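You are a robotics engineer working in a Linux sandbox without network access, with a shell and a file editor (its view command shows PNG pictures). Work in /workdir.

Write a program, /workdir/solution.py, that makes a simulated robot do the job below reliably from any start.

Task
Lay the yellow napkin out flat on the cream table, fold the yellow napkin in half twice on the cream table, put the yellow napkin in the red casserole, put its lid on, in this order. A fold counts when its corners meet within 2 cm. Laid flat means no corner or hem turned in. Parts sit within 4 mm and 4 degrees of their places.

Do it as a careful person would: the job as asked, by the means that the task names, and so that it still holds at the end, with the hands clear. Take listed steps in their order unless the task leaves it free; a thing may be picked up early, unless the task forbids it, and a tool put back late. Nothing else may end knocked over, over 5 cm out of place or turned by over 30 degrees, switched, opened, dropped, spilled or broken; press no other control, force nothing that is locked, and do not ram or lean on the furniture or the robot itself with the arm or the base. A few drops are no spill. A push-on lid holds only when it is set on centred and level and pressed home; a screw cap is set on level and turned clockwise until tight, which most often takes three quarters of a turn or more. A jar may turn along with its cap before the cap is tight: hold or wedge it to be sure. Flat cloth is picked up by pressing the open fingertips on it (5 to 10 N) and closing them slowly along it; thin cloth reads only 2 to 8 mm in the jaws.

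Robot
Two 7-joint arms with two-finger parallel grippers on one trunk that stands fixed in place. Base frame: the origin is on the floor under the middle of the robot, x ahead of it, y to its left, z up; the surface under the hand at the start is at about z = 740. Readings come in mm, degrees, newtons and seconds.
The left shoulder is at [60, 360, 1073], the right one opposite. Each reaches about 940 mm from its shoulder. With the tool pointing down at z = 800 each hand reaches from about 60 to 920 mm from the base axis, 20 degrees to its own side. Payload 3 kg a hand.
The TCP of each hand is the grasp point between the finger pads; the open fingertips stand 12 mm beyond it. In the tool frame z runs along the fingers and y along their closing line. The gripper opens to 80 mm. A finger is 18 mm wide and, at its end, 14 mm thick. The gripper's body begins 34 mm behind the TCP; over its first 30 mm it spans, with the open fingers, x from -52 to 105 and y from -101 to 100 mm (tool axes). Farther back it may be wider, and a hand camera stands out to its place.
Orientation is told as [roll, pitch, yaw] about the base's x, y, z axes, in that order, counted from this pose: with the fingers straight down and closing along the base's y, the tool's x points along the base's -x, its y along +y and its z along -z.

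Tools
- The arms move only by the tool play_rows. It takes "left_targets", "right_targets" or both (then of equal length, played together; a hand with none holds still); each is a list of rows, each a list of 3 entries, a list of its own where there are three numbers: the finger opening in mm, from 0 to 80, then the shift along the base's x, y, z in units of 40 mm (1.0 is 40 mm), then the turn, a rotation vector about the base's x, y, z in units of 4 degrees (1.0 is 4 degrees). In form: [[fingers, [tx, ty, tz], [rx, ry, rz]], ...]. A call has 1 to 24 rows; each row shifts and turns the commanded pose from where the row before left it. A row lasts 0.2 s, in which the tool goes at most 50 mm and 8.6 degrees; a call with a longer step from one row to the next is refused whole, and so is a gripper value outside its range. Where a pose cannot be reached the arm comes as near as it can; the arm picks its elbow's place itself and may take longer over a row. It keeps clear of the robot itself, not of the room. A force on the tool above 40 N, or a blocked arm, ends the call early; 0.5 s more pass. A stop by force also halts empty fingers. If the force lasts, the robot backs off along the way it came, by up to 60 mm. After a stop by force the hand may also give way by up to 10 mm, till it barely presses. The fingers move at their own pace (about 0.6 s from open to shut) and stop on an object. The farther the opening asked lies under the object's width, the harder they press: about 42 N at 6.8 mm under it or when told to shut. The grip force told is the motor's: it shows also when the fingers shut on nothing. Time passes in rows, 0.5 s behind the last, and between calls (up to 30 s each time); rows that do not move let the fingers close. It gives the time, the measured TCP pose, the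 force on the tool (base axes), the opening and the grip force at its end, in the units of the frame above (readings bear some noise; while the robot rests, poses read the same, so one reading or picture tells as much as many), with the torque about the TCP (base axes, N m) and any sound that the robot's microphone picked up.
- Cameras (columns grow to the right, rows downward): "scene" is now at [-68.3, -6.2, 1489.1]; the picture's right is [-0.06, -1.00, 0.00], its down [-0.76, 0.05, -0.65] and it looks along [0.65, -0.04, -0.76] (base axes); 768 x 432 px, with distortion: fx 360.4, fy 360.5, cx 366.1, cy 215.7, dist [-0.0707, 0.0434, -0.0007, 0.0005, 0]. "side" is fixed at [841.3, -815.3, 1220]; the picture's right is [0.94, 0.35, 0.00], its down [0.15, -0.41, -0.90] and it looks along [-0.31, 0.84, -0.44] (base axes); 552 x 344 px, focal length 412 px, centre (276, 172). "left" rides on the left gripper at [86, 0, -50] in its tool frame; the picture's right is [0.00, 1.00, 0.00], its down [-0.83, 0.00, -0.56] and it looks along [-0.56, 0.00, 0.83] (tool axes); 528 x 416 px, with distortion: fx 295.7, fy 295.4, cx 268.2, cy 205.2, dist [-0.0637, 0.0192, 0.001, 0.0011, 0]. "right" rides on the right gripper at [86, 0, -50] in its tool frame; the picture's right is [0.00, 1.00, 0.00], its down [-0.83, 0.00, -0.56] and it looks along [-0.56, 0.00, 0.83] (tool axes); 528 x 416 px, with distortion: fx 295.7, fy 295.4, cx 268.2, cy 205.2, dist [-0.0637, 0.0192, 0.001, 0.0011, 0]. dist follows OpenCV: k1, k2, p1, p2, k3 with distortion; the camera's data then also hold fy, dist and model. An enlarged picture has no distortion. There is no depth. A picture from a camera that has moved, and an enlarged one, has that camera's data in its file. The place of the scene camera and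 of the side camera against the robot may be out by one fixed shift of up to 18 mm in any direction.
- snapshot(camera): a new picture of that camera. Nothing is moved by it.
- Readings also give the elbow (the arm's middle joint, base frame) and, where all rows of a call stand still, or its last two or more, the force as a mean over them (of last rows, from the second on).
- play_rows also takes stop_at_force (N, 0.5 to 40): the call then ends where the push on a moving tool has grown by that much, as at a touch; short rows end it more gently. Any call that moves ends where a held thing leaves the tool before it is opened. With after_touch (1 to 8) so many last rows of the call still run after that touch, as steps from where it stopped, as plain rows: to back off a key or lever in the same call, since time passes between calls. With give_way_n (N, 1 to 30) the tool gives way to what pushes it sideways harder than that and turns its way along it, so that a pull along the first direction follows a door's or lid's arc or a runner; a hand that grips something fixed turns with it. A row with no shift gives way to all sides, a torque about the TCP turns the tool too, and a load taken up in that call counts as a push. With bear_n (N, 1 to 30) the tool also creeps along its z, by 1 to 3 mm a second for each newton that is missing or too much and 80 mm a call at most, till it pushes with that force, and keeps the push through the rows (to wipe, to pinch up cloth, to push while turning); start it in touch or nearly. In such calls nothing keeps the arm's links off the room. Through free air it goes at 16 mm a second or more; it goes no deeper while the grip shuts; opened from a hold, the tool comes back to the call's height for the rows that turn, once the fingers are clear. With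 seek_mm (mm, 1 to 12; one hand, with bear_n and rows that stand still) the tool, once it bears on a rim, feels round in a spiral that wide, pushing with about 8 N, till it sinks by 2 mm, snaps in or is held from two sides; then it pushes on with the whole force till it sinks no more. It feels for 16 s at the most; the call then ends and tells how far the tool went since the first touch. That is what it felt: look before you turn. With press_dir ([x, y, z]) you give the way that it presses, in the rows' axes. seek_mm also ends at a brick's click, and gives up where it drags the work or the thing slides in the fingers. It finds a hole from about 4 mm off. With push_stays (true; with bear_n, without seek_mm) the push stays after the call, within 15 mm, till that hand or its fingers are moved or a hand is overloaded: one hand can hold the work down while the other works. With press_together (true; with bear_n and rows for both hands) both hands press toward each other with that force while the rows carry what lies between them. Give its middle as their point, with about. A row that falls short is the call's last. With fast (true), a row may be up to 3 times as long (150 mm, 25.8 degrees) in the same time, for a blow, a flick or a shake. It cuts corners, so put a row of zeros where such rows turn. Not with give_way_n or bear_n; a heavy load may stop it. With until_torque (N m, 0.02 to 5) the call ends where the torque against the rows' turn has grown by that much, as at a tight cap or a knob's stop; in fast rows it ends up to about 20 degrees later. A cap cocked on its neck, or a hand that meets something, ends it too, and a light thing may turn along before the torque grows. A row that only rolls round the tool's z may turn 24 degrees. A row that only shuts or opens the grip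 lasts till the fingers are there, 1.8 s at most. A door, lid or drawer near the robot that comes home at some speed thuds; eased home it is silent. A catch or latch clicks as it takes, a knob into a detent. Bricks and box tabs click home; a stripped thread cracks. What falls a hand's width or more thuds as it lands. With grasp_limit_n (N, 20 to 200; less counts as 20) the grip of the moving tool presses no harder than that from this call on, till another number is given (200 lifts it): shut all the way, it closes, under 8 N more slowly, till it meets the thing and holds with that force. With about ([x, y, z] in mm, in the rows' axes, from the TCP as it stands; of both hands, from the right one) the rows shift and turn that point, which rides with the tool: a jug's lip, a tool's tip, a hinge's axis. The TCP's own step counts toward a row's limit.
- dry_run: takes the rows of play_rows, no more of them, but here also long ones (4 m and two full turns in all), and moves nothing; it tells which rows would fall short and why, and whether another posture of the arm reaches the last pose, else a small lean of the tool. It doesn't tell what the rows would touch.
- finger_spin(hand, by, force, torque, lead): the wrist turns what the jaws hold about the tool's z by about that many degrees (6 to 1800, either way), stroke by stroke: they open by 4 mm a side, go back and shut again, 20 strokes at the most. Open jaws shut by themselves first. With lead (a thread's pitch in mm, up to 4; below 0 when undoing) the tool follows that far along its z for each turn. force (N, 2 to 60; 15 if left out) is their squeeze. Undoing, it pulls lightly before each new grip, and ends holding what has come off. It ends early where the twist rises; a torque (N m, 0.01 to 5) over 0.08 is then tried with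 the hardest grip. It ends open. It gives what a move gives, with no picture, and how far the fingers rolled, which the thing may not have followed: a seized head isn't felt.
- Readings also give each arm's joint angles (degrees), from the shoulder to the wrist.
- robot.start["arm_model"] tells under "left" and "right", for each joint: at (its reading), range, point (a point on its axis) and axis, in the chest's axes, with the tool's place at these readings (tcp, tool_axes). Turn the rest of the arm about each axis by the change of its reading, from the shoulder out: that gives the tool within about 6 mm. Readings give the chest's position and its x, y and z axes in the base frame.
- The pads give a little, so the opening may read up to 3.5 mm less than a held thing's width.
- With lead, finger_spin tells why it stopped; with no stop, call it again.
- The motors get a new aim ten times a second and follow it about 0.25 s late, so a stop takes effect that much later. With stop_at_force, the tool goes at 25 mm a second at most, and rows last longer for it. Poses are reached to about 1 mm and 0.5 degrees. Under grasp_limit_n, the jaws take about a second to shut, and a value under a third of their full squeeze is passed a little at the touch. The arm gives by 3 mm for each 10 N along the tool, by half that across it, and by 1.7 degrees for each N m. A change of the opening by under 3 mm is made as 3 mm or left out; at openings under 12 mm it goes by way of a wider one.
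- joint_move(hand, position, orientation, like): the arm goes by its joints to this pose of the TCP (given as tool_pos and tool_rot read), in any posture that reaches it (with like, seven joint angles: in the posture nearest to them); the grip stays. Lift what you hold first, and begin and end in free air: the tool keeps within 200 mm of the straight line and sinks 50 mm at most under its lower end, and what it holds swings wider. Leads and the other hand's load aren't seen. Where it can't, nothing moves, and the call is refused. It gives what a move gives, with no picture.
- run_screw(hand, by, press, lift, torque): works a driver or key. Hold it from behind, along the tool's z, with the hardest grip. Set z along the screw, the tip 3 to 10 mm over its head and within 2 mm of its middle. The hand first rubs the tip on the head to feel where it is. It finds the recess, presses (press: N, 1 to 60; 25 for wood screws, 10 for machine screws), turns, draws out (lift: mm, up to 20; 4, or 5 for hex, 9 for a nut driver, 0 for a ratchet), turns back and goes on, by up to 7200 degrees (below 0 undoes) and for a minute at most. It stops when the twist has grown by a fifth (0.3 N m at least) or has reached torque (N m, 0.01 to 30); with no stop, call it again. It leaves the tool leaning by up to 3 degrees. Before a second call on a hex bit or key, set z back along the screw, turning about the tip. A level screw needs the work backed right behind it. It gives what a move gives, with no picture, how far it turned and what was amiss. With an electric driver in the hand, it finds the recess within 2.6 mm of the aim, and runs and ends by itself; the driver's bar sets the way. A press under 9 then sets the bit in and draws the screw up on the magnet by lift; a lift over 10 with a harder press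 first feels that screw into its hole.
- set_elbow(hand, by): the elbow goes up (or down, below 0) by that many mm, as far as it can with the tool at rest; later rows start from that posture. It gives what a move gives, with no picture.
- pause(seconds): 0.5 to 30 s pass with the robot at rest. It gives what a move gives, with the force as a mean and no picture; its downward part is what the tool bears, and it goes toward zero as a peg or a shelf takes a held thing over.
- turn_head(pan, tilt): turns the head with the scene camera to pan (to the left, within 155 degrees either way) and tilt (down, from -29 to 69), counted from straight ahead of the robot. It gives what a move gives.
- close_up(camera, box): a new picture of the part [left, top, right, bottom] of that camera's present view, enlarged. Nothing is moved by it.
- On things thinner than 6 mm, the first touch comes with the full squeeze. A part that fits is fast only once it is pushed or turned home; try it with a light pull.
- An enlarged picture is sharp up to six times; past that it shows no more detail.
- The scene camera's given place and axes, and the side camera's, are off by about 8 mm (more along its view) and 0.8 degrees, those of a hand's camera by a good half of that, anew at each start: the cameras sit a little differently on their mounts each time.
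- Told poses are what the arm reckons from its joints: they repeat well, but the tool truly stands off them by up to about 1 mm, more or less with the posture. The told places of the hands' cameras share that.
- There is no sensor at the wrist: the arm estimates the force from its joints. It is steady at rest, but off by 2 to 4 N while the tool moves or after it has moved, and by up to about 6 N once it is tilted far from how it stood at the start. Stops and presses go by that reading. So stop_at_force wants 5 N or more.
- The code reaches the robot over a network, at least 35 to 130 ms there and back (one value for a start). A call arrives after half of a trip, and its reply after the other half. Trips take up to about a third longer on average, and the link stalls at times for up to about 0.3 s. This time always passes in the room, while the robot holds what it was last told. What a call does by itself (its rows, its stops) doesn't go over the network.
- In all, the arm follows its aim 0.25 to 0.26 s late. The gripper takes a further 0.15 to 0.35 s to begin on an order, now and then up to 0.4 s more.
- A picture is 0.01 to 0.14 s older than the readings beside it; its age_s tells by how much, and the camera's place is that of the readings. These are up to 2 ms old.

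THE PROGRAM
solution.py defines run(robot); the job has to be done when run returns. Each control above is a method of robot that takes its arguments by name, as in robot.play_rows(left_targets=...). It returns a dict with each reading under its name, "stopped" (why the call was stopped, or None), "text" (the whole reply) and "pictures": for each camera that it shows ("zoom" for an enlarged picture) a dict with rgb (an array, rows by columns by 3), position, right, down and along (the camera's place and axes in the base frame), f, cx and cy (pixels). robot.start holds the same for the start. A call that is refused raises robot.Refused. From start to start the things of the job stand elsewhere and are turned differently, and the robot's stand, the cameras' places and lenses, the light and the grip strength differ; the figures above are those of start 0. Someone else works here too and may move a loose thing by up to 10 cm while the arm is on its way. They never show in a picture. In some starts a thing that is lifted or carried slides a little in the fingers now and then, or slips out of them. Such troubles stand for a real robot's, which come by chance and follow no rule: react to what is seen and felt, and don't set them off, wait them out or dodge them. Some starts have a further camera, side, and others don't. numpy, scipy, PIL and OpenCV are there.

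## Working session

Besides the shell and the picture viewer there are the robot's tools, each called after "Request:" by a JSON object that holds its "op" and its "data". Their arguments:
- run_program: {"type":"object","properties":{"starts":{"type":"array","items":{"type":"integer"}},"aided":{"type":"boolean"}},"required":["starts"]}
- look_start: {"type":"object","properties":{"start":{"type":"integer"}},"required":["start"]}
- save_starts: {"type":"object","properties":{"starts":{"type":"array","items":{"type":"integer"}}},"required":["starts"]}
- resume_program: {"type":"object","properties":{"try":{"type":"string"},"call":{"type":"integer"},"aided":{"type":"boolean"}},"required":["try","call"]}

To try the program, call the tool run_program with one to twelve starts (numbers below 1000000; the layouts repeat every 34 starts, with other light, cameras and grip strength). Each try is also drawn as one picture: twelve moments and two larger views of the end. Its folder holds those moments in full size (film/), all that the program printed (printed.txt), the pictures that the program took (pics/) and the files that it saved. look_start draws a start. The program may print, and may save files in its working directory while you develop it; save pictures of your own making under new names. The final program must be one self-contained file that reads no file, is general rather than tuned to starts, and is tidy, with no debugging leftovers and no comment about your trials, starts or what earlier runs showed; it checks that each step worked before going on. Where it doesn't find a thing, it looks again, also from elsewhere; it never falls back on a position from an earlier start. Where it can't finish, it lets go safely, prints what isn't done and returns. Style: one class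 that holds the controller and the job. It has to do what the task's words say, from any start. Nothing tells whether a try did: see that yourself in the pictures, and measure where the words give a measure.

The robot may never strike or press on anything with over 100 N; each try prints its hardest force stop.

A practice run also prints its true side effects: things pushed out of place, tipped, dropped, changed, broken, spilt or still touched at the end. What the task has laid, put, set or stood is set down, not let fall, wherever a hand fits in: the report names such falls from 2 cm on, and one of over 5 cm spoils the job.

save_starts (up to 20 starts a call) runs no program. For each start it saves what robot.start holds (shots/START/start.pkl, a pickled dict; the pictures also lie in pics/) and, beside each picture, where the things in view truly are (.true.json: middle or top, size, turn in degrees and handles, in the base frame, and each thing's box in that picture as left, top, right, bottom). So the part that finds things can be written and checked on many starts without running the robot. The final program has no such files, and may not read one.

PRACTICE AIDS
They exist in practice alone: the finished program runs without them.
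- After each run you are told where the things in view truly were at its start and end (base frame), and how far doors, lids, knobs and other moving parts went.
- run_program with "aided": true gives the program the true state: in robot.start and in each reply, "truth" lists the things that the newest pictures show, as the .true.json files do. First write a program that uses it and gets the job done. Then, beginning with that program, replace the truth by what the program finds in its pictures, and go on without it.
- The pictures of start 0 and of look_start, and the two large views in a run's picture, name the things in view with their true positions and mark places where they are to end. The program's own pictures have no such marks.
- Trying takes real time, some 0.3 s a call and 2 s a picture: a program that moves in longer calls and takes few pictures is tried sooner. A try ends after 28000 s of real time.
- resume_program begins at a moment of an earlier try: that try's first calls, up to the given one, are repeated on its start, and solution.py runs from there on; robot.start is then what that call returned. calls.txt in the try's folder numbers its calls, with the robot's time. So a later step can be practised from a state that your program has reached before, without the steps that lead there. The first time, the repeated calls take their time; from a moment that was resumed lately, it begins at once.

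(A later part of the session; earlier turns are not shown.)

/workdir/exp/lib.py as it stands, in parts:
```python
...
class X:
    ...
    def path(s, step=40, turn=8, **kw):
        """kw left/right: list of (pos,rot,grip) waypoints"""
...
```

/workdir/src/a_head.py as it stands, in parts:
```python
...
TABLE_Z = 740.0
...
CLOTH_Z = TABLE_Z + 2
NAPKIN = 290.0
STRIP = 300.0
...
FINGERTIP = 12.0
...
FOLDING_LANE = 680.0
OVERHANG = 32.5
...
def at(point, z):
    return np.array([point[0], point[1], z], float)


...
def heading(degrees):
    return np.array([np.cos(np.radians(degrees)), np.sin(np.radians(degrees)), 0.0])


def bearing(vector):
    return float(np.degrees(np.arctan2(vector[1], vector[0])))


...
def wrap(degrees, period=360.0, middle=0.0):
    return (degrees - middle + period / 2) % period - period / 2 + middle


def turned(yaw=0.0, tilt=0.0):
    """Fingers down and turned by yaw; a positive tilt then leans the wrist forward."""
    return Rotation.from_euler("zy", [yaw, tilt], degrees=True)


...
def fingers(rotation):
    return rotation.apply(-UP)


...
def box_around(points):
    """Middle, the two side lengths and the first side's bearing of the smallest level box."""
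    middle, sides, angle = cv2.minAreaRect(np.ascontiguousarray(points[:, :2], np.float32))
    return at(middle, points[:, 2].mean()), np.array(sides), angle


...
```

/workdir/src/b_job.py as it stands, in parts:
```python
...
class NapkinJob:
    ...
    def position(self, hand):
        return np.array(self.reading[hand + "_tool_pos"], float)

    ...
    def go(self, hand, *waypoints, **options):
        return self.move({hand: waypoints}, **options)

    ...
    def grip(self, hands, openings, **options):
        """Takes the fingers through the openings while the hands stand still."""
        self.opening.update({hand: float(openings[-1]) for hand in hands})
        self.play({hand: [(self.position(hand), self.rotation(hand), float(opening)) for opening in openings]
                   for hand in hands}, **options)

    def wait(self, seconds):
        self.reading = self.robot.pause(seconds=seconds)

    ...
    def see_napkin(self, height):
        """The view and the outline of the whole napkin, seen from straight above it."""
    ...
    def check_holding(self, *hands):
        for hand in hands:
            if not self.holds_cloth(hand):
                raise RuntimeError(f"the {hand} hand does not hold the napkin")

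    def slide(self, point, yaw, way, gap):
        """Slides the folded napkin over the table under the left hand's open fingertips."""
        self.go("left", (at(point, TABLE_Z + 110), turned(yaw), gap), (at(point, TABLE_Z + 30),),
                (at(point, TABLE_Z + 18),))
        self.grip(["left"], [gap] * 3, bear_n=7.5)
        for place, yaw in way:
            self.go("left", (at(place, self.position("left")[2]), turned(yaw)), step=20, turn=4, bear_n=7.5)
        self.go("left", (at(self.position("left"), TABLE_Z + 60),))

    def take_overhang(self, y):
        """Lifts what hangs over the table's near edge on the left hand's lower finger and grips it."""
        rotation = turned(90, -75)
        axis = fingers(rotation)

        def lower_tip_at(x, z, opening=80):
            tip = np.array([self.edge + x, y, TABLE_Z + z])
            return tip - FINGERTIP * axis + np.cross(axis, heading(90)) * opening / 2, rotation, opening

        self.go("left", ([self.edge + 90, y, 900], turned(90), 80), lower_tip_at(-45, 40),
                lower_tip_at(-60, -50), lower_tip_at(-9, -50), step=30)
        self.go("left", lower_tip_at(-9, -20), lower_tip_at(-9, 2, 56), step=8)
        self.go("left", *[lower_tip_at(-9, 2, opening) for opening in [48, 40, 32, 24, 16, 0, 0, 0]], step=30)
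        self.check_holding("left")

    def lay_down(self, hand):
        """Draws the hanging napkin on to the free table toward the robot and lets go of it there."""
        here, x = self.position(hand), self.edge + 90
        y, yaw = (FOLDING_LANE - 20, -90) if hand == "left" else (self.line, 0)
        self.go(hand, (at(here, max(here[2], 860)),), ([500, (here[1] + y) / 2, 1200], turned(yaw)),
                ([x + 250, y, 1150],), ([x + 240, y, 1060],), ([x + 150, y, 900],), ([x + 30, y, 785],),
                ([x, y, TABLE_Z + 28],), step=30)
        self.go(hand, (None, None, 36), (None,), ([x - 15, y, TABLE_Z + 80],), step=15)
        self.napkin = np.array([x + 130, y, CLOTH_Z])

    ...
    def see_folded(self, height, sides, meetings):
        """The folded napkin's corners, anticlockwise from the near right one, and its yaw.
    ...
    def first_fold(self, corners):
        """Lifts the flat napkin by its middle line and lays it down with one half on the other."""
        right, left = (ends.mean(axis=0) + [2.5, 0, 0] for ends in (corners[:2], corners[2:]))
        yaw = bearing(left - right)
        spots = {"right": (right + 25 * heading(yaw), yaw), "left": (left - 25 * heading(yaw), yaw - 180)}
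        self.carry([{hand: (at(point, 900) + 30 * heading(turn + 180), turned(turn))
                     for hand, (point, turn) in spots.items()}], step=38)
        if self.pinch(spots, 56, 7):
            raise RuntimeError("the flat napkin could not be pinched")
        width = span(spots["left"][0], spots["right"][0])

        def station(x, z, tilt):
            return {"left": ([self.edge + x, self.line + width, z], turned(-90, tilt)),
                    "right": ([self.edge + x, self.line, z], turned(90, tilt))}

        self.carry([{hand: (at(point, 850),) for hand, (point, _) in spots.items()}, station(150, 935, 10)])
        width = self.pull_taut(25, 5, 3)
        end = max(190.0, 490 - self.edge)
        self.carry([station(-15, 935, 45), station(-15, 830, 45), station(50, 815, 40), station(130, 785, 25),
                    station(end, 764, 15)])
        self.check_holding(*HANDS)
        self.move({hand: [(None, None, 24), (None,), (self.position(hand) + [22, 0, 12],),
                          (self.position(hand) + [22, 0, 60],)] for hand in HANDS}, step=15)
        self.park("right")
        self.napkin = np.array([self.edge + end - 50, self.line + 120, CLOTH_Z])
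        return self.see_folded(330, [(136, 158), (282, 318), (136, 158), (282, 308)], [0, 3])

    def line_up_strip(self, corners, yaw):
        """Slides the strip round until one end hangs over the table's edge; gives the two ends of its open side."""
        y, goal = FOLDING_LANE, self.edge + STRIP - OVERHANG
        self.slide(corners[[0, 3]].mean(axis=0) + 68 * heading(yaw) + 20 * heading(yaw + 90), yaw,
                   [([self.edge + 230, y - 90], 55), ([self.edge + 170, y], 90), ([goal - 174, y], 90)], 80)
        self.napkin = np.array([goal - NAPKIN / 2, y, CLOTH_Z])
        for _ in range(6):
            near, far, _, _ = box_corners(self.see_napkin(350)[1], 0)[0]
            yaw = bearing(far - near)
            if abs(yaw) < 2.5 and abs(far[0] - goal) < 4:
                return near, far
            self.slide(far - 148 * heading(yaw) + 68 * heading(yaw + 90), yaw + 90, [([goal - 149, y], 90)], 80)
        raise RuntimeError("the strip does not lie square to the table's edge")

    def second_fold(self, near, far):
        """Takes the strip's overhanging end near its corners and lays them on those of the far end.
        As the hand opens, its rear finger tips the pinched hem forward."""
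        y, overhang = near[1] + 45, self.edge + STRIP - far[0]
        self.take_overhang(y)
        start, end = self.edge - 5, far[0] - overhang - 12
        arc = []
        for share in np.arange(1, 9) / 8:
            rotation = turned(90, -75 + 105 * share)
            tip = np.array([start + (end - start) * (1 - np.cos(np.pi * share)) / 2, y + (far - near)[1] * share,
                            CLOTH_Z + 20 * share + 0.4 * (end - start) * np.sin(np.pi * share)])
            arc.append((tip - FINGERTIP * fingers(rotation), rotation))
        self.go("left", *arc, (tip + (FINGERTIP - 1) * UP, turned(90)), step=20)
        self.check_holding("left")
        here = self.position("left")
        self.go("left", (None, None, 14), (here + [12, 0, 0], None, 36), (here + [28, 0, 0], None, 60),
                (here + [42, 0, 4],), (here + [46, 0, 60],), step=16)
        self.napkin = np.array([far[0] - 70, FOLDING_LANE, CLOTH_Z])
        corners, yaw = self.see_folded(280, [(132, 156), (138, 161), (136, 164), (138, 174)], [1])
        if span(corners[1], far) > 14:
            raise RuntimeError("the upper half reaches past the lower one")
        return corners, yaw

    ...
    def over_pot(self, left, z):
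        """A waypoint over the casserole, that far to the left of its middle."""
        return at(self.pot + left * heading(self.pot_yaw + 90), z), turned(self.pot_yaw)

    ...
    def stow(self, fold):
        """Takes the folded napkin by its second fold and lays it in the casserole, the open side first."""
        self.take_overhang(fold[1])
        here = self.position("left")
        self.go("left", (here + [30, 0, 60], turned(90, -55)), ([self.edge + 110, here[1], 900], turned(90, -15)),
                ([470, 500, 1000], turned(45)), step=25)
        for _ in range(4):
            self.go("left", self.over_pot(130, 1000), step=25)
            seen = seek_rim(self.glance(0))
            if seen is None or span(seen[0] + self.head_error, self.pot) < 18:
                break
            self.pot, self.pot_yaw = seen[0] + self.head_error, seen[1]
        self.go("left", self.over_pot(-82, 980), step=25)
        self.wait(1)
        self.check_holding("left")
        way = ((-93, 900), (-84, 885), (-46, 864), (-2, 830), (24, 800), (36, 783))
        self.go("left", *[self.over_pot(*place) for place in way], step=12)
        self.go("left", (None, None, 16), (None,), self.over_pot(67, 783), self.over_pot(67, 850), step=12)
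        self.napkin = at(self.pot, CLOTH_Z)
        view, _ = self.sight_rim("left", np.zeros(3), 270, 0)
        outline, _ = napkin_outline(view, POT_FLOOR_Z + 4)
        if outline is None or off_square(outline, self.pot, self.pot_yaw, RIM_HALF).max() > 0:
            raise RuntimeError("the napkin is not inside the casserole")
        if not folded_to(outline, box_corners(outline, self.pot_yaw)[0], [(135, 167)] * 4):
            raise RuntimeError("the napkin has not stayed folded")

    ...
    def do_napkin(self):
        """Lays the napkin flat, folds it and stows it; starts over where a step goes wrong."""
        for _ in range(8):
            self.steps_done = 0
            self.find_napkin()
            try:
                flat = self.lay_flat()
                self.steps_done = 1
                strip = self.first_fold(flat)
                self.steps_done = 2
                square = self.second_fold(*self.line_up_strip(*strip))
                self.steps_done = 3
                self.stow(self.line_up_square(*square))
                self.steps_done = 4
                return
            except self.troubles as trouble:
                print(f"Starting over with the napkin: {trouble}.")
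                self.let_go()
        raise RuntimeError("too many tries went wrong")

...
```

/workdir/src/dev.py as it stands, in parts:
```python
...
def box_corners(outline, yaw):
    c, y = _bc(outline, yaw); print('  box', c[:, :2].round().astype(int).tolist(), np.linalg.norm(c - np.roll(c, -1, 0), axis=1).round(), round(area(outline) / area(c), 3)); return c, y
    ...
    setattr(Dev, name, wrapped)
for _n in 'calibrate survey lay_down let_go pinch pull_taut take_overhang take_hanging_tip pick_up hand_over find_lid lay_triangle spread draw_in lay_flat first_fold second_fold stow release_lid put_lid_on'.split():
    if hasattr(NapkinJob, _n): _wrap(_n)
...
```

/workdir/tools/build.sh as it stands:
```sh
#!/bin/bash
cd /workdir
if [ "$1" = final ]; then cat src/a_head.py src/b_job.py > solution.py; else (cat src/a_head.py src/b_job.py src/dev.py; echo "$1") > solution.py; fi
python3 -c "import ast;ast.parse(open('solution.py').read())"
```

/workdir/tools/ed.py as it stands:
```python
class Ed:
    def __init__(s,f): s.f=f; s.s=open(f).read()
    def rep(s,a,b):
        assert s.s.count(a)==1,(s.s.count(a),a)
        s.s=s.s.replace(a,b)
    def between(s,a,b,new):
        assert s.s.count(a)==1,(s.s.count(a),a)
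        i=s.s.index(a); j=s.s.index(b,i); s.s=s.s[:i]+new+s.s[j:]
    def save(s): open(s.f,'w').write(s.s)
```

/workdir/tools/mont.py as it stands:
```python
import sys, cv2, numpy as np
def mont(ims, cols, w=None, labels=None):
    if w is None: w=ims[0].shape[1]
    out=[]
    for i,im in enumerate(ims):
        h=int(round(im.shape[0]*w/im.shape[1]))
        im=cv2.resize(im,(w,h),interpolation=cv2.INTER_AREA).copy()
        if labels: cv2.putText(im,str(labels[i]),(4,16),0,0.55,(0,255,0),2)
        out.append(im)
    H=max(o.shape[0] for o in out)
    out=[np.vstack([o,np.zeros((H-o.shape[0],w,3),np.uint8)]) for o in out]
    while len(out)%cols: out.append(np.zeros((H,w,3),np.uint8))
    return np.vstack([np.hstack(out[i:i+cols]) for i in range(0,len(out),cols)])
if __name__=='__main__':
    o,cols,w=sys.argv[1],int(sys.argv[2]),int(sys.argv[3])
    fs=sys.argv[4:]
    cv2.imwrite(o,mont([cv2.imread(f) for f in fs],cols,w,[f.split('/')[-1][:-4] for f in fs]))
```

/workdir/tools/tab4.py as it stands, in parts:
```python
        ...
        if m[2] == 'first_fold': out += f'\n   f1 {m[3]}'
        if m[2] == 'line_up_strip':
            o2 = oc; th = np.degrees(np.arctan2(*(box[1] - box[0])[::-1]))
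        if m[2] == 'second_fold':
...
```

```bash
cd /workdir && python3 - <<'EOF'
import sys; sys.path.insert(0, 'tools')
from ed import Ed
e = Ed('src/b_job.py')
e.between('''    def slide(self, point''', '''    def lay_down(self, hand)''', '''    def slide(self, point, yaw, way, gap):
        """Slides the folded napkin over the table under the left hand's open fingertips, as far as it will go."""
        self.go("left", (at(point, TABLE_Z + 110), turned(yaw), gap), (at(point, TABLE_Z + 30),),
                (at(point, TABLE_Z + 18),))
        with suppress(RuntimeError):
            self.grip(["left"], [gap] * 3, bear_n=7.5)
            for place, yaw in way:
                self.go("left", (at(place, self.position("left")[2]), turned(yaw)), step=20, turn=4, bear_n=7.5)
        self.go("left", (at(self.position("left"), TABLE_Z + 60),))

    def take_overhang(self, y, tilt):
        """Lifts what hangs over the table's near edge on the left hand's lower finger and grips it at that tilt."""
        def lower_tip_at(x, z, opening=80, tilt=-75):
            rotation = turned(90, tilt)
            tip, axis = np.array([self.edge + x, y, TABLE_Z + z]), fingers(rotation)
            return tip - FINGERTIP * axis + np.cross(axis, heading(90)) * opening / 2, rotation, opening

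        self.go("left", ([self.edge + 90, y, 900], turned(90), 80), lower_tip_at(-45, 40),
                lower_tip_at(-60, -50), lower_tip_at(-9, -50), step=30)
        self.go("left", lower_tip_at(-9, -20), lower_tip_at(-9, 2, 56), lower_tip_at(-9, 2, 56, tilt), step=8)
        self.go("left", *[lower_tip_at(-9, 2, opening, tilt) for opening in [48, 40, 32, 24, 16, 0, 0, 0]], step=30)
        self.check_holding("left")

''')
e.between('''    def line_up_strip(self''', '''    def second_fold(self''', '''    def line_up_strip(self, corners):
        """Slides the strip round until one end hangs over the table's edge; gives the two ends of its open side."""
        y, goal = FOLDING_LANE, self.edge + STRIP - OVERHANG
        for _ in range(7):
            far, near = corners[[0, 3]]
            yaw = bearing(near - far) % 360 - 90
            if abs(yaw - 90) < 2.5 and abs(far[0] - goal) < 4:
                return near, far
            along, way = 148, [([goal - 149, y], 90)]
            if yaw < 55:
                along, way = 170, [([self.edge + 230, y - 90], 55), ([self.edge + 170, y], 90), ([goal - 174, y], 90)]
            self.slide(far + 68 * heading(yaw) + along * heading(yaw + 90), yaw, way, 80)
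            self.napkin = np.array([goal - NAPKIN / 2, y, CLOTH_Z])
            _, outline = self.see_napkin(350)
            _, sides, angle = box_around(outline)
            corners, _ = box_corners(outline, wrap(angle + 90 * np.argmin(sides), 180, 45))
        raise RuntimeError("the strip does not lie square to the table's edge")

''')
e.rep('self.take_overhang(y)\n        start, end = self.edge - 5, far[0] - overhang - 12', 'self.take_overhang(y, -75)\n        start, end = self.edge - 5, far[0] - overhang - 10.5')
e.rep('''        return self.see_folded(330, [(136, 158), (282, 318), (136, 158), (282, 308)], [0, 3])''', '''        return self.see_folded(330, [(136, 158), (282, 318), (136, 158), (282, 308)], [0, 3])[0]''')
e.rep('self.line_up_strip(*strip)', 'self.line_up_strip(strip)')
e.rep('ends.mean(axis=0) + [2.5, 0, 0]', 'ends.mean(axis=0) + [4.5, 0, 0]')
e.rep('''        """Takes the folded napkin by its second fold and lays it in the casserole, the open side first."""
        self.take_overhang(fold[1])
        here = self.position("left")
        self.go("left", (here + [30, 0, 60], turned(90, -55)),''', '''        """Takes the folded napkin by its second fold and lays it in the casserole, the open side first.
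        Gripping it a little bent makes up for part of the shift between its layers as it is laid down."""
        self.take_overhang(fold[1], -62)
        here = self.position("left")
        self.go("left", (here + [30, 0, 60], turned(90, -55)),''')
e.between('''        self.go("left", self.over_pot(-82, 980), step=25)''', '''        self.napkin = at(self.pot, CLOTH_Z)''', '''        self.go("left", self.over_pot(-45, 980), step=25)
        self.wait(1)
        self.check_holding("left")
        way = ((-50, 925), (-90, 888), (-82, 874), (-44, 855), (-2, 824), (22, 798), (34, 783))
        self.go("left", *[self.over_pot(*place) for place in way], step=12)
        self.go("left", (None, None, 14), (*self.over_pot(42, 783), 30), self.over_pot(58, 783),
                self.over_pot(58, 850), step=12)
''')
e.save()
EOF
sed -i "s/th = np.degrees(np.arctan2(\*(box\[1\] - box\[0\])\[::-1\]))/th = np.degrees(np.arctan2(*(box[0] - box[3])[::-1]))/" tools/tab4.py
sed -i "s/ second_fold stow release_lid/ line_up_strip line_up_square second_fold stow release_lid/" src/dev.py
tools/build.sh 'def DEV(job): job.survey(); job.do_napkin()'
```

```text
(no output)
```

Request:
{"op": "run_program", "data": {"starts": [156,161,163,168,169,170,171,172,173,174,175,176], "aided": true}}

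```text
start 156: the program ran to its end; ended at 304 s after 141 calls; force stops 0; side effects: none; picture: runs/133_start156/film.png
truly, at the start (base frame, mm): yellow napkin middle [664.0, -279.0, 746.0], its own corners [[581.0, -280.0, 741.0], [495.0, -388.0, 743.0], [684.0, -219.0, 742.0], [849.0, -196.0, 752.0]], 56% lying open; cream table top [647.0, 345.0, 740.0], turned -90.0 degrees; hot box top [415.0, -20.0, 748.0], turned -90.0 degrees; red casserole lid middle [751.0, 80.0, 763.0], turned -31.0 degrees; red casserole middle [415.0, -20.0, 775.0], turned -90.0 degrees
truly, at the end (base frame, mm): yellow napkin middle [417.0, -22.0, 752.0], its own corners [[340.0, -82.0, 749.0], [348.0, -90.0, 749.0], [352.0, -93.0, 750.0], [349.0, -96.0, 752.0]], 28% lying open; cream table top [647.0, 345.0, 740.0], turned -90.0 degrees; hot box top [415.0, -20.0, 748.0], turned -90.0 degrees; red casserole lid middle [751.0, 80.0, 763.0], turned -31.0 degrees; red casserole middle [415.0, -20.0, 775.0], turned -90.0 degrees

start 161: the program ran to its end; ended at 365 s after 166 calls; force stops 0; side effects: none; picture: runs/133_start161/film.png
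truly, at the start (base frame, mm): yellow napkin middle [592.0, -322.0, 746.0], its own corners [[514.0, -317.0, 741.0], [412.0, -409.0, 742.0], [606.0, -266.0, 742.0], [786.0, -260.0, 751.0]], 55% lying open; cream table top [647.0, 295.0, 740.0], turned -90.0 degrees; hot box top [415.0, -70.0, 748.0], turned -90.0 degrees; red casserole lid middle [765.0, 23.0, 763.0], turned -116.0 degrees; red casserole middle [415.0, -70.0, 775.0], turned -90.0 degrees
truly, at the end (base frame, mm): yellow napkin middle [412.0, -73.0, 752.0], its own corners [[335.0, -134.0, 749.0], [340.0, -139.0, 749.0], [345.0, -144.0, 750.0], [338.0, -140.0, 752.0]], 28% lying open; cream table top [647.0, 295.0, 740.0], turned -90.0 degrees; hot box top [415.0, -70.0, 748.0], turned -90.0 degrees; red casserole lid middle [765.0, 23.0, 763.0], turned -116.0 degrees; red casserole middle [415.0, -70.0, 775.0], turned -90.0 degrees

start 163: the program ran to its end; ended at 303 s after 140 calls; force stops 0; side effects: none; picture: runs/133_start163/film.png
truly, at the start (base frame, mm): yellow napkin middle [718.0, -347.0, 746.0], its own corners [[643.0, -336.0, 741.0], [536.0, -429.0, 741.0], [720.0, -281.0, 744.0], [919.0, -304.0, 750.0]], 52% lying open; cream table top [697.0, 295.0, 740.0], turned -90.0 degrees; hot box top [465.0, -70.0, 748.0], turned -90.0 degrees; red casserole lid middle [784.0, -72.0, 763.0], turned -146.0 degrees; red casserole middle [465.0, -70.0, 775.0], turned -90.0 degrees
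truly, at the end (base frame, mm): yellow napkin middle [465.0, -73.0, 752.0], its own corners [[390.0, -135.0, 749.0], [397.0, -140.0, 749.0], [402.0, -145.0, 750.0], [394.0, -144.0, 752.0]], 27% lying open; cream table top [697.0, 295.0, 740.0], turned -90.0 degrees; hot box top [465.0, -70.0, 748.0], turned -90.0 degrees; red casserole lid middle [784.0, -72.0, 763.0], turned -146.0 degrees; red casserole middle [465.0, -70.0, 775.0], turned -90.0 degrees

start 168: the program ran to its end; ended at 314 s after 142 calls; force stops 0; side effects: none; picture: runs/133_start168/film.png
truly, at the start (base frame, mm): yellow napkin middle [633.0, -212.0, 746.0], its own corners [[555.0, -220.0, 741.0], [467.0, -322.0, 742.0], [641.0, -149.0, 743.0], [818.0, -127.0, 751.0]], 53% lying open; cream table top [647.0, 445.0, 740.0], turned -90.0 degrees; hot box top [415.0, 80.0, 748.0], turned -90.0 degrees; red casserole lid middle [732.0, 89.0, 763.0], turned -137.0 degrees; red casserole middle [415.0, 80.0, 775.0], turned -90.0 degrees
truly, at the end (base frame, mm): yellow napkin middle [414.0, 78.0, 754.0], its own corners [[340.0, 14.0, 749.0], [346.0, 13.0, 749.0], [350.0, 6.0, 750.0], [346.0, 6.0, 753.0]], 27% lying open; cream table top [647.0, 445.0, 740.0], turned -90.0 degrees; hot box top [416.0, 78.0, 748.0], turned -91.0 degrees; red casserole lid middle [732.0, 89.0, 763.0], turned -137.0 degrees; red casserole middle [416.0, 78.0, 775.0], turned -91.0 degrees

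start 169: the program ran to its end; ended at 328 s after 148 calls; force stops 1, the hardest at 40 N; side effects: none; picture: runs/133_start169/film.png
truly, at the start (base frame, mm): yellow napkin middle [668.0, -290.0, 746.0], its own corners [[597.0, -300.0, 741.0], [506.0, -407.0, 742.0], [671.0, -223.0, 749.0], [853.0, -204.0, 746.0]], 53% lying open; cream table top [647.0, 345.0, 740.0], turned -90.0 degrees; hot box top [415.0, -20.0, 748.0], turned -90.0 degrees; red casserole lid middle [738.0, 7.0, 763.0], turned -97.0 degrees; red casserole middle [415.0, -20.0, 775.0], turned -90.0 degrees
truly, at the end (base frame, mm): yellow napkin middle [417.0, -23.0, 754.0], its own corners [[347.0, -85.0, 749.0], [354.0, -91.0, 749.0], [356.0, -97.0, 749.0], [350.0, -99.0, 752.0]], 26% lying open; cream table top [647.0, 345.0, 740.0], turned -90.0 degrees; hot box top [415.0, -20.0, 748.0], turned -90.0 degrees; red casserole lid middle [738.0, 7.0, 763.0], turned -97.0 degrees; red casserole middle [415.0, -20.0, 775.0], turned -90.0 degrees

start 170: the program ran to its end; ended at 298 s after 143 calls; force stops 0; side effects: none; picture: runs/133_start170/film.png
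truly, at the start (base frame, mm): yellow napkin middle [601.0, -295.0, 746.0], its own corners [[530.0, -297.0, 741.0], [428.0, -397.0, 742.0], [607.0, -229.0, 748.0], [794.0, -227.0, 749.0]], 53% lying open; cream table top [647.0, 345.0, 740.0], turned -90.0 degrees; hot box top [415.0, -20.0, 748.0], turned -90.0 degrees; red casserole lid middle [736.0, 67.0, 763.0], turned 24.0 degrees; red casserole middle [415.0, -20.0, 775.0], turned -90.0 degrees
truly, at the end (base frame, mm): yellow napkin middle [417.0, -24.0, 752.0], its own corners [[346.0, -88.0, 749.0], [352.0, -95.0, 749.0], [356.0, -96.0, 750.0], [348.0, -97.0, 752.0]], 27% lying open; cream table top [647.0, 345.0, 740.0], turned -90.0 degrees; hot box top [415.0, -20.0, 748.0], turned -90.0 degrees; red casserole lid middle [736.0, 67.0, 763.0], turned 24.0 degrees; red casserole middle [415.0, -20.0, 775.0], turned -90.0 degrees

start 171: the program ran to its end; ended at 280 s after 140 calls; force stops 0; side effects: none; picture: runs/133_start171/film.png
truly, at the start (base frame, mm): yellow napkin middle [671.0, -247.0, 746.0], its own corners [[598.0, -236.0, 741.0], [480.0, -309.0, 743.0], [695.0, -186.0, 748.0], [874.0, -220.0, 750.0]], 53% lying open; cream table top [697.0, 395.0, 740.0], turned -90.0 degrees; hot box top [465.0, 30.0, 748.0], turned -90.0 degrees; red casserole lid middle [775.0, 61.0, 763.0], turned 111.0 degrees; red casserole middle [465.0, 30.0, 775.0], turned -90.0 degrees
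truly, at the end (base frame, mm): yellow napkin middle [467.0, 28.0, 752.0], its own corners [[395.0, -32.0, 749.0], [400.0, -42.0, 749.0], [402.0, -40.0, 750.0], [394.0, -42.0, 751.0]], 27% lying open; cream table top [697.0, 395.0, 740.0], turned -90.0 degrees; hot box top [465.0, 30.0, 748.0], turned -90.0 degrees; red casserole lid middle [775.0, 61.0, 763.0], turned 111.0 degrees; red casserole middle [465.0, 30.0, 775.0], turned -90.0 degrees

start 172: the program ran to its end; ended at 292 s after 141 calls; force stops 0; side effects: none; picture: runs/133_start172/film.png
truly, at the start (base frame, mm): yellow napkin middle [682.0, -289.0, 746.0], its own corners [[610.0, -296.0, 741.0], [518.0, -404.0, 743.0], [688.0, -223.0, 748.0], [869.0, -205.0, 749.0]], 54% lying open; cream table top [647.0, 345.0, 740.0], turned -90.0 degrees; hot box top [415.0, -20.0, 748.0], turned -90.0 degrees; red casserole lid middle [730.0, 27.0, 763.0], turned 17.0 degrees; red casserole middle [415.0, -20.0, 775.0], turned -90.0 degrees
truly, at the end (base frame, mm): yellow napkin middle [412.0, -21.0, 752.0], its own corners [[334.0, -79.0, 749.0], [340.0, -90.0, 749.0], [347.0, -90.0, 750.0], [342.0, -91.0, 752.0]], 27% lying open; cream table top [647.0, 345.0, 740.0], turned -90.0 degrees; hot box top [415.0, -20.0, 748.0], turned -90.0 degrees; red casserole lid middle [730.0, 27.0, 763.0], turned 17.0 degrees; red casserole middle [415.0, -20.0, 775.0], turned -90.0 degrees

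start 173: the program ran to its end; ended at 298 s after 147 calls; force stops 0; side effects: none; picture: runs/133_start173/film.png
truly, at the start (base frame, mm): yellow napkin middle [592.0, -320.0, 746.0], its own corners [[512.0, -321.0, 741.0], [416.0, -415.0, 743.0], [607.0, -256.0, 753.0], [785.0, -259.0, 754.0]], 53% lying open; cream table top [647.0, 295.0, 740.0], turned -90.0 degrees; hot box top [415.0, -70.0, 748.0], turned -90.0 degrees; red casserole lid middle [771.0, -47.0, 763.0], turned 113.0 degrees; red casserole middle [415.0, -70.0, 775.0], turned -90.0 degrees
truly, at the end (base frame, mm): yellow napkin middle [413.0, -74.0, 752.0], its own corners [[338.0, -136.0, 749.0], [344.0, -141.0, 749.0], [351.0, -144.0, 750.0], [341.0, -142.0, 751.0]], 27% lying open; cream table top [647.0, 295.0, 740.0], turned -90.0 degrees; hot box top [415.0, -70.0, 748.0], turned -90.0 degrees; red casserole lid middle [771.0, -47.0, 763.0], turned 113.0 degrees; red casserole middle [415.0, -70.0, 775.0], turned -90.0 degrees

start 174: the program ran to its end; ended at 1808 s after 912 calls; force stops 1, the hardest at 40 N; side effects: none; picture: runs/133_start174/film.png
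truly, at the start (base frame, mm): yellow napkin middle [685.0, -290.0, 745.0], its own corners [[603.0, -281.0, 741.0], [506.0, -380.0, 743.0], [699.0, -228.0, 743.0], [880.0, -235.0, 755.0]], 53% lying open; cream table top [647.0, 345.0, 740.0], turned -90.0 degrees; hot box top [415.0, -20.0, 748.0], turned -90.0 degrees; red casserole lid middle [742.0, 46.0, 763.0], turned -30.0 degrees; red casserole middle [415.0, -20.0, 775.0], turned -90.0 degrees
truly, at the end (base frame, mm): yellow napkin middle [416.0, -15.0, 752.0], its own corners [[343.0, -82.0, 749.0], [348.0, -91.0, 754.0], [353.0, -89.0, 753.0], [352.0, -87.0, 749.0]], 27% lying open; cream table top [647.0, 345.0, 740.0], turned -90.0 degrees; hot box top [415.0, -20.0, 748.0], turned -90.0 degrees; red casserole lid middle [742.0, 46.0, 763.0], turned -30.0 degrees; red casserole middle [415.0, -20.0, 775.0], turned -90.0 degrees

start 175: the program ran to its end; ended at 636 s after 292 calls; force stops 0; side effects: none; picture: runs/133_start175/film.png
truly, at the start (base frame, mm): yellow napkin middle [658.0, -383.0, 745.0], its own corners [[579.0, -384.0, 741.0], [490.0, -491.0, 742.0], [665.0, -319.0, 743.0], [848.0, -306.0, 751.0]], 54% lying open; cream table top [647.0, 245.0, 740.0], turned -90.0 degrees; hot box top [415.0, -120.0, 748.0], turned -90.0 degrees; red casserole lid middle [789.0, -56.0, 763.0], turned 97.0 degrees; red casserole middle [415.0, -120.0, 775.0], turned -90.0 degrees
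truly, at the end (base frame, mm): yellow napkin middle [414.0, -118.0, 752.0], its own corners [[338.0, -180.0, 749.0], [349.0, -199.0, 751.0], [349.0, -187.0, 750.0], [348.0, -189.0, 749.0]], 26% lying open; cream table top [647.0, 245.0, 740.0], turned -90.0 degrees; hot box top [415.0, -120.0, 748.0], turned -90.0 degrees; red casserole lid middle [789.0, -56.0, 763.0], turned 97.0 degrees; red casserole middle [415.0, -120.0, 775.0], turned -90.0 degrees

start 176: the program ran to its end; ended at 308 s after 141 calls; force stops 0; side effects: none; picture: runs/133_start176/film.png
truly, at the start (base frame, mm): yellow napkin middle [674.0, -275.0, 746.0], its own corners [[599.0, -276.0, 741.0], [495.0, -367.0, 745.0], [691.0, -210.0, 753.0], [870.0, -220.0, 750.0]], 51% lying open; cream table top [647.0, 345.0, 740.0], turned -90.0 degrees; hot box top [415.0, -20.0, 748.0], turned -90.0 degrees; red casserole lid middle [753.0, 4.0, 763.0], turned -112.0 degrees; red casserole middle [415.0, -20.0, 775.0], turned -90.0 degrees
truly, at the end (base frame, mm): yellow napkin middle [413.0, -19.0, 752.0], its own corners [[339.0, -80.0, 749.0], [346.0, -89.0, 749.0], [347.0, -90.0, 750.0], [343.0, -92.0, 751.0]], 26% lying open; cream table top [647.0, 345.0, 740.0], turned -90.0 degrees; hot box top [415.0, -20.0, 748.0], turned -90.0 degrees; red casserole lid middle [753.0, 4.0, 763.0], turned -112.0 degrees; red casserole middle [415.0, -20.0, 775.0], turned -90.0 degrees
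```

```bash
cd /workdir; python3 tools/tab4.py 133
```

```text
133_start156 
   f1 7 th +0.2 f2 9 [[-5,2],[-7,5],[-7,-3]] tops [10] gap 3.2 POT 17 [[8,8],[11,12],[14,9]]
133_start161 
   f1 7 th -2.4 f2 17 [[-7,1],[-6,1],[-16,-6]] tops [16] gap 4.8 POT 14 [[5,5],[10,10],[6,3]]
133_start163 
   f1 7 th +0.2 f2 11 [[-4,1],[-3,6],[-9,-3]] tops [12] gap 3.8 POT 16 [[5,7],[10,12],[9,4]]
133_start168 
   f1 10 th +0.6 f2 11 [[-8,4],[-4,7],[-10,-1]] tops [11] gap 4.0 POT 13 [[1,6],[8,10],[8,6]]Traceback (most recent call last):
  File "/workdir/tools/tab4.py", line 13, in <module>
    o2 = oc; th = np.degrees(np.arctan2(*(box[0] - box[3])[::-1]))
                                          ~~~^^^
TypeError: 'NoneType' object is not subscriptable
```

```bash
cd /workdir; sed -i "s/if m\[2\] == 'line_up_strip':/if m[2] == 'line_up_strip' and box is not None:/" tools/tab4.py; python3 tools/tab4.py 133; grep -h "STOP" runs/133_*/log.txt | cut -c1-140; grep -H "Starting over" runs/133_*/log.txt | cut -c1-170
```

```text
133_start156 
   f1 7 th +0.2 f2 9 [[-5,2],[-7,5],[-7,-3]] tops [10] gap 3.2 POT 17 [[8,8],[11,12],[14,9]]
133_start161 
   f1 7 th -2.4 f2 17 [[-7,1],[-6,1],[-16,-6]] tops [16] gap 4.8 POT 14 [[5,5],[10,10],[6,3]]
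133_start163 
   f1 7 th +0.2 f2 11 [[-4,1],[-3,6],[-9,-3]] tops [12] gap 3.8 POT 16 [[5,7],[10,12],[9,4]]
133_start168 
   f1 10 th +0.6 f2 11 [[-8,4],[-4,7],[-10,-1]] tops [11] gap 4.0 POT 13 [[1,6],[8,10],[8,6]]
133_start169 
   f1 8 th +0.4 f2 9 [[-7,1],[-5,3],[-7,-3]] tops [9] gap 5.9 POT 15 [[6,7],[12,9],[14,3]]
133_start170 
   f1 7 th +0.2 f2 11 [[-3,2],[-6,5],[-10,-3]] tops [13] gap 3.9 POT 13 [[7,6],[8,10],[9,2]]
133_start171 
   f1 7 th -0.2 f2 12 [[-3,1],[-8,2],[-10,-6]] tops [11] gap 3.7 POT 11 [[10,5],[8,7],[10,-1]]
133_start172 
   f1 8 th +0.8 f2 10 [[-6,2],[-6,6],[-9,-2]] tops [10] gap 3.4 POT 17 [[11,6],[11,13],[12,8]]
133_start173 
   f1 8 th +0.0 f2 13 [[-3,0],[-9,2],[-12,-5]] tops [14] gap 3.2 POT 15 [[5,6],[8,13],[6,3]]
133_start174 
   f1 38
      FAIL first_fold 113 230 RuntimeError("the fold's corners do not meet")
      FAIL pinch 127 247 RuntimeError('stopped in row 3 (left hand): the force on the tool passed its limit at 40 N 
      FAIL lay_flat 270 524 RuntimeError('the napkin does not lie flat')
      FAIL lay_flat 387 739 RuntimeError('the napkin does not lie flat')
      FAIL lay_flat 470 914 RuntimeError('the napkin does not lie flat')
      FAIL lay_flat 687 1306 RuntimeError('the napkin does not open')
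      FAIL lay_flat 772 1503 RuntimeError('the napkin does not lie flat')
   f1 14 th +0.0 f2 17 [[-8,8],[-6,7],[-13,0]] tops [15] gap 3.3 POT 13 [[5,9],[7,10],[9,5]]
133_start175 
   f1 8 th +0.2 f2 10 [[-5,1],[-5,9],[-9,0]] tops [12] gap 3.2 POT 27 [[6,12],[12,24],[12,16]]
      FAIL stow 141 304 RuntimeError('the napkin has not stayed folded')
   f1 9 th -0.8 f2 12 [[-3,3],[-11,5],[-7,3]] tops [11] gap 3.4 POT 22 [[9,10],[7,11],[19,11]]
133_start176 
   f1 6 th -1.0 f2 12 [[-3,0],[-3,2],[-11,-5]] tops [13] gap 3.4 POT 13 [[9,7],[10,8],[12,4]]
STOP 104 232 stopped in row 3 (left hand): the force on the tool passed its limit at 40 N (the readings are from after the stop); the comman
STOP 127 247 stopped in row 3 (left hand): the force on the tool passed its limit at 40 N (the readings are from after the stop); the comman
STOP 157 335 stopped in row 1 (right hand): the held thing left the tool; the commanded pose is now the measured one
runs/133_start174/log.txt:Starting over with the napkin: the fold's corners do not meet.
runs/133_start174/log.txt:Starting over with the napkin: the napkin does not lie flat.
runs/133_start174/log.txt:Starting over with the napkin: the napkin does not lie flat.
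runs/133_start174/log.txt:Starting over with the napkin: the napkin does not lie flat.
runs/133_start174/log.txt:Starting over with the napkin: the napkin does not open.
runs/133_start174/log.txt:Starting over with the napkin: the napkin does not lie flat.
runs/133_start175/log.txt:Starting over with the napkin: the napkin has not stayed folded.
```

```bash
cd /workdir && grep -vE "^  pic.*(take_hanging|search)|^pinch|^pull|^let_go|^lay_triangle|^  box" runs/133_start174/log.txt | sed 's/ q \[.*//; s/, /,/g' | cut -c1-150 | sed -n 5,100p; python3 tools/pv.py 4 0 $(ls runs/133_start174/v*_lay_flat*.pkl runs/133_start174/v*_first_fold*.pkl runs/126_start165/v33*.pkl | sort -V)
```

```text
  pic 13 call 33 pick_up open 0.53 top 766 pair 182 all 401 oc [[603,-281,741],[506,-380,743],[699,-228,743],[880,-235,755]]
pick_up 39 62 right 
take_hanging_tip 62 97 354.0115514444227 gaps 1.5 2.4 L [ 525.2 -117.6  979.8] R [ 520.6  -59.3 1309.7]
  pic 20 call 68 lay_triangle open 0.45 top 787 pair 186 all 362 oc [[431,357,741],[326,254,741],[470,482,741],[341,615,754]]
  pic 21 call 81 spread open 0.17 top 1070 pair 218 all 353 oc [[591,478,1048],[549,258,1008],[569,303,796],[535,581,866]]
spread 85 157 True 
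  pic 22 call 87 draw_in open 0.79 top 772 pair 279 all 367 oc [[228,462,623],[233,260,738],[505,320,741],[390,592,741]]
draw_in 95 181  
  pic 23 call 97 lay_flat open 0.98 top 752 pair 290 all 410 oc [[307,587,741],[312,301,741],[598,302,741],[597,596,741]]
lay_flat 97 184  
  pic 24 call 113 first_fold open 0.54 top 757 pair 38 all 311 oc [[359,535,741],[375,239,741],[412,229,741],[357,521,741]]
  tops [14,13]
FAIL first_fold 113 230 RuntimeError("the fold's corners do not meet")
Starting over with the napkin: the fold's corners do not meet.
  pic 26 call 123 pick_up open 0.54 top 757 pair 38 all 311 oc [[359,535,741],[375,239,741],[412,229,741],[357,521,741]]
STOP 127 247 stopped in row 3 (left hand): the force on the tool passed its limit at 40 N (the readings are from after the stop); the commanded pose i
FAIL pinch 127 247 RuntimeError('stopped in row 3 (left hand): the force on the tool passed its limit at 40 N (the readings are from after the stop); 
  pic 27 call 135 pick_up open 0.54 top 757 pair 38 all 311 oc [[358,535,741],[375,239,741],[412,229,741],[357,520,741]]
pick_up 141 272 left 
take_hanging_tip 155 294 283.5579630367676 gaps 2.4 1.8 L [ 519.5   59.7 1310.2] R [ 485.1   80.  1049.5]
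hand_over 158 301 right 
take_hanging_tip 173 324 333.3276034652386 gaps 1.8 1.8 L [542.3 -79.2 998.3] R [ 520.2  -59.9 1310. ]
hand_over 176 331 left 
take_hanging_tip 199 363 379.86501294885 gaps 1.8 1.8 L [ 520.2   60.1 1310.1] R [547.3 109.9 954.9]
  pic 40 call 205 lay_triangle open 0.41 top 784 pair 277 all 383 oc [[327,650,741],[504,435,741],[315,267,748],[425,391,742]]
  pic 41 call 218 spread open 0.16 top 1059 pair 224 all 349 oc [[511,509,787],[537,538,1008],[541,254,1024],[528,330,906]]
spread 221 413 False 
take_hanging_tip 236 438 373.869853786029 gaps 1.8 1.8 L [542.2 -30.1 960.4] R [ 520.4  -60.3 1310. ]
  pic 45 call 242 lay_triangle open 0.56 top 779 pair 247 all 395 oc [[335,662,743],[431,486,741],[315,268,747],[539,451,741]]
  pic 46 call 255 spread open 0.12 top 1055 pair 227 all 392 oc [[530,564,782],[543,276,805],[540,256,1024],[539,553,1009]]
spread 259 497 True 
  pic 47 call 261 draw_in open 0.75 top 773 pair 206 all 357 oc [[477,551,741],[448,259,745],[277,255,747],[271,538,741]]
draw_in 268 520  
  pic 48 call 270 lay_flat open 0.8 top 775 pair 204 all 351 oc [[590,554,741],[594,268,745],[413,251,759],[388,523,742]]
FAIL lay_flat 270 524 RuntimeError('the napkin does not lie flat')
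Starting over with the napkin: the napkin does not lie flat.
  pic 50 call 280 pick_up open 0.8 top 775 pair 204 all 351 oc [[590,554,741],[594,268,745],[413,251,759],[388,523,742]]
pick_up 286 549 left 
take_hanging_tip 333 615 344.1895592832252 gaps 2.4 1.8 L [ 520.1   60.  1310.3] R [445.9  33.5 996.3]
  pic 63 call 339 lay_triangle open 0.44 top 789 pair 243 all 326 oc [[507,471,741],[361,587,746],[486,430,741],[308,265,754]]
take_hanging_tip 353 654 368.1520949215571 gaps 1.8 1.8 L [ 572.8 -111.   968. ] R [ 519.7  -60.1 1310.2]
  pic 67 call 359 lay_triangle open 0.49 top 784 pair 242 all 373 oc [[504,479,741],[322,639,741],[502,404,741],[309,266,755]]
  pic 68 call 372 spread open 0.12 top 1055 pair 271 all 391 oc [[558,286,761],[564,557,789],[540,537,1017],[537,249,1029]]
spread 376 713 True 
  pic 69 call 378 draw_in open 0.86 top 756 pair 266 all 392 oc [[514,276,741],[472,574,741],[214,525,697],[283,264,756]]
draw_in 385 735  
  pic 70 call 387 lay_flat open 0.91 top 766 pair 260 all 393 oc [[598,276,741],[594,572,741],[335,567,763],[367,283,755]]
FAIL lay_flat 387 739 RuntimeError('the napkin does not lie flat')
Starting over with the napkin: the napkin does not lie flat.
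  pic 72 call 397 pick_up open 0.91 top 766 pair 260 all 393 oc [[598,276,741],[594,572,741],[335,567,763],[367,283,755]]
pick_up 403 767 left 
take_hanging_tip 416 787 360.6552043915337 gaps 2.4 1.5 L [ 520.1   59.9 1309.9] R [439.8  78.3 979. ]
  pic 76 call 422 lay_triangle open 0.44 top 774 pair 273 all 314 oc [[512,467,741],[366,583,753],[488,491,741],[321,272,743]]
take_hanging_tip 436 831 386.8090484327046 gaps 1.5 1.5 L [533.  -99.  945.1] R [ 520.3  -59.8 1309.9]
  pic 80 call 442 lay_triangle open 0.48 top 768 pair 249 all 379 oc [[527,412,741],[345,651,741],[356,549,754],[320,273,743]]
  pic 81 call 455 spread open 0.13 top 1044 pair 265 all 359 oc [[555,558,1025],[577,535,788],[529,317,760],[542,262,1019]]
spread 459 889 True 
  pic 82 call 461 draw_in open 0.77 top 771 pair 221 all 372 oc [[278,544,741],[458,581,742],[486,294,741],[270,261,771]]
draw_in 468 911  
  pic 83 call 470 lay_flat open 0.82 top 766 pair 230 all 368 oc [[409,570,741],[590,582,742],[599,300,741],[371,287,766]]
FAIL lay_flat 470 914 RuntimeError('the napkin does not lie flat')
Starting over with the napkin: the napkin does not lie flat.
  pic 85 call 480 pick_up open 0.82 top 766 pair 230 all 368 oc [[409,570,741],[590,582,742],[599,300,741],[371,287,766]]
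pick_up 488 948 right 
take_hanging_tip 500 967 363.1482757787896 gaps 1.8 2.4 L [ 480.1 -101.8  970.4] R [ 520.7  -59.1 1310. ]
  pic 89 call 506 lay_triangle open 0.57 top 773 pair 246 all 346 oc [[460,430,742],[295,612,742],[510,411,741],[353,271,748]]
  pic 90 call 519 spread open 0.16 top 1045 pair 236 all 321 oc [[540,504,1026],[516,528,792],[557,529,1036],[543,303,1019]]
spread 522 1008 False 
take_hanging_tip 537 1032 328.6944195108094 gaps 1.8 2.4 L [ 505.    -9.2 1007.9] R [ 521.1  -60.  1309.4]
hand_over 540 1039 left 
take_hanging_tip 555 1063 317.0909879069206 gaps 1.8 1.5 L [ 519.8   59.9 1310.1] R [ 546.2  100.4 1016. ]
hand_over 558 1069 right 
take_hanging_tip 573 1093 368.19313006059303 gaps 1.5 1.5 L [556.5 -51.2 964.8] R [ 519.7  -59.9 1310.6]
  pic 100 call 579 lay_triangle open 0.5 top 777 pair 249 all 320 oc [[538,498,741],[332,638,745],[515,406,741],[326,318,748]]
  pic 101 call 592 spread open 0.14 top 1046 pair 227 all 302 oc [[536,584,1004],[529,520,786],[553,520,1018],[516,302,994]]
spread 595 1139 False 
take_hanging_tip 619 1172 373.38487745464334 gaps 1.8 1.5 L [530.4  -6.2 962.7] R [ 520.   -60.1 1309.8]
  pic 108 call 625 lay_triangle open 0.5 top 776 pair 259 all 361 oc [[531,506,743],[309,639,741],[513,426,741],[361,282,740]]
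  pic 109 call 638 spread open 0.19 top 1046 pair 213 all 326 oc [[545,571,1012],[529,571,826],[566,497,991],[539,286,984]]
spread 641 1220 False 
take_hanging_tip 665 1258 372.66555315115147 gaps 1.8 1.5 L [542.  -11.9 963. ] R [ 520.6  -60.1 1309.9]
  pic 116 call 671 lay_triangle open 0.51 top 774 pair 251 all 337 oc [[525,505,751],[314,641,741],[518,428,741],[344,305,740]]
  pic 117 call 684 spread open 0.16 top 1044 pair 230 all 341 oc [[543,576,1003],[533,524,783],[555,525,1022],[557,295,1035]]
spread 687 1306 False 
FAIL lay_flat 687 1306 RuntimeError('the napkin does not open')
Starting over with the napkin: the napkin does not open.
lay_down 694 1323  
  pic 119 call 700 pick_up open 0.33 top 781 pair 189 all 252 oc [[614,290,741],[562,325,741],[545,250,761],[362,291,741]]
pick_up 708 1359 right 
take_hanging_tip 720 1378 303.9301631411844 gaps 1.8 2.1 L [ 592.6 -100.  1037.5] R [ 520.   -59.1 1310.2]
hand_over 723 1384 left 
take_hanging_tip 738 1408 353.2185031232928 gaps 1.8 1.8 L [ 520.2   59.9 1310.1] R [564.7 112.3 982. ]
  pic 126 call 744 lay_triangle open 0.54 top 789 pair 261 all 372 oc [[489,434,742],[313,627,741],[530,428,741],[328,256,762]]
  pic 127 call 757 spread open 0.15 top 1064 pair 225 all 369 oc [[573,247,825],[528,522,787],[542,536,1011],[552,259,1044]]
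spread 761 1476 True 
  pic 128 call 763 draw_in open 0.76 top 761 pair 206 all 347 oc [[436,224,746],[470,519,741],[264,525,742],[261,254,756]]
```

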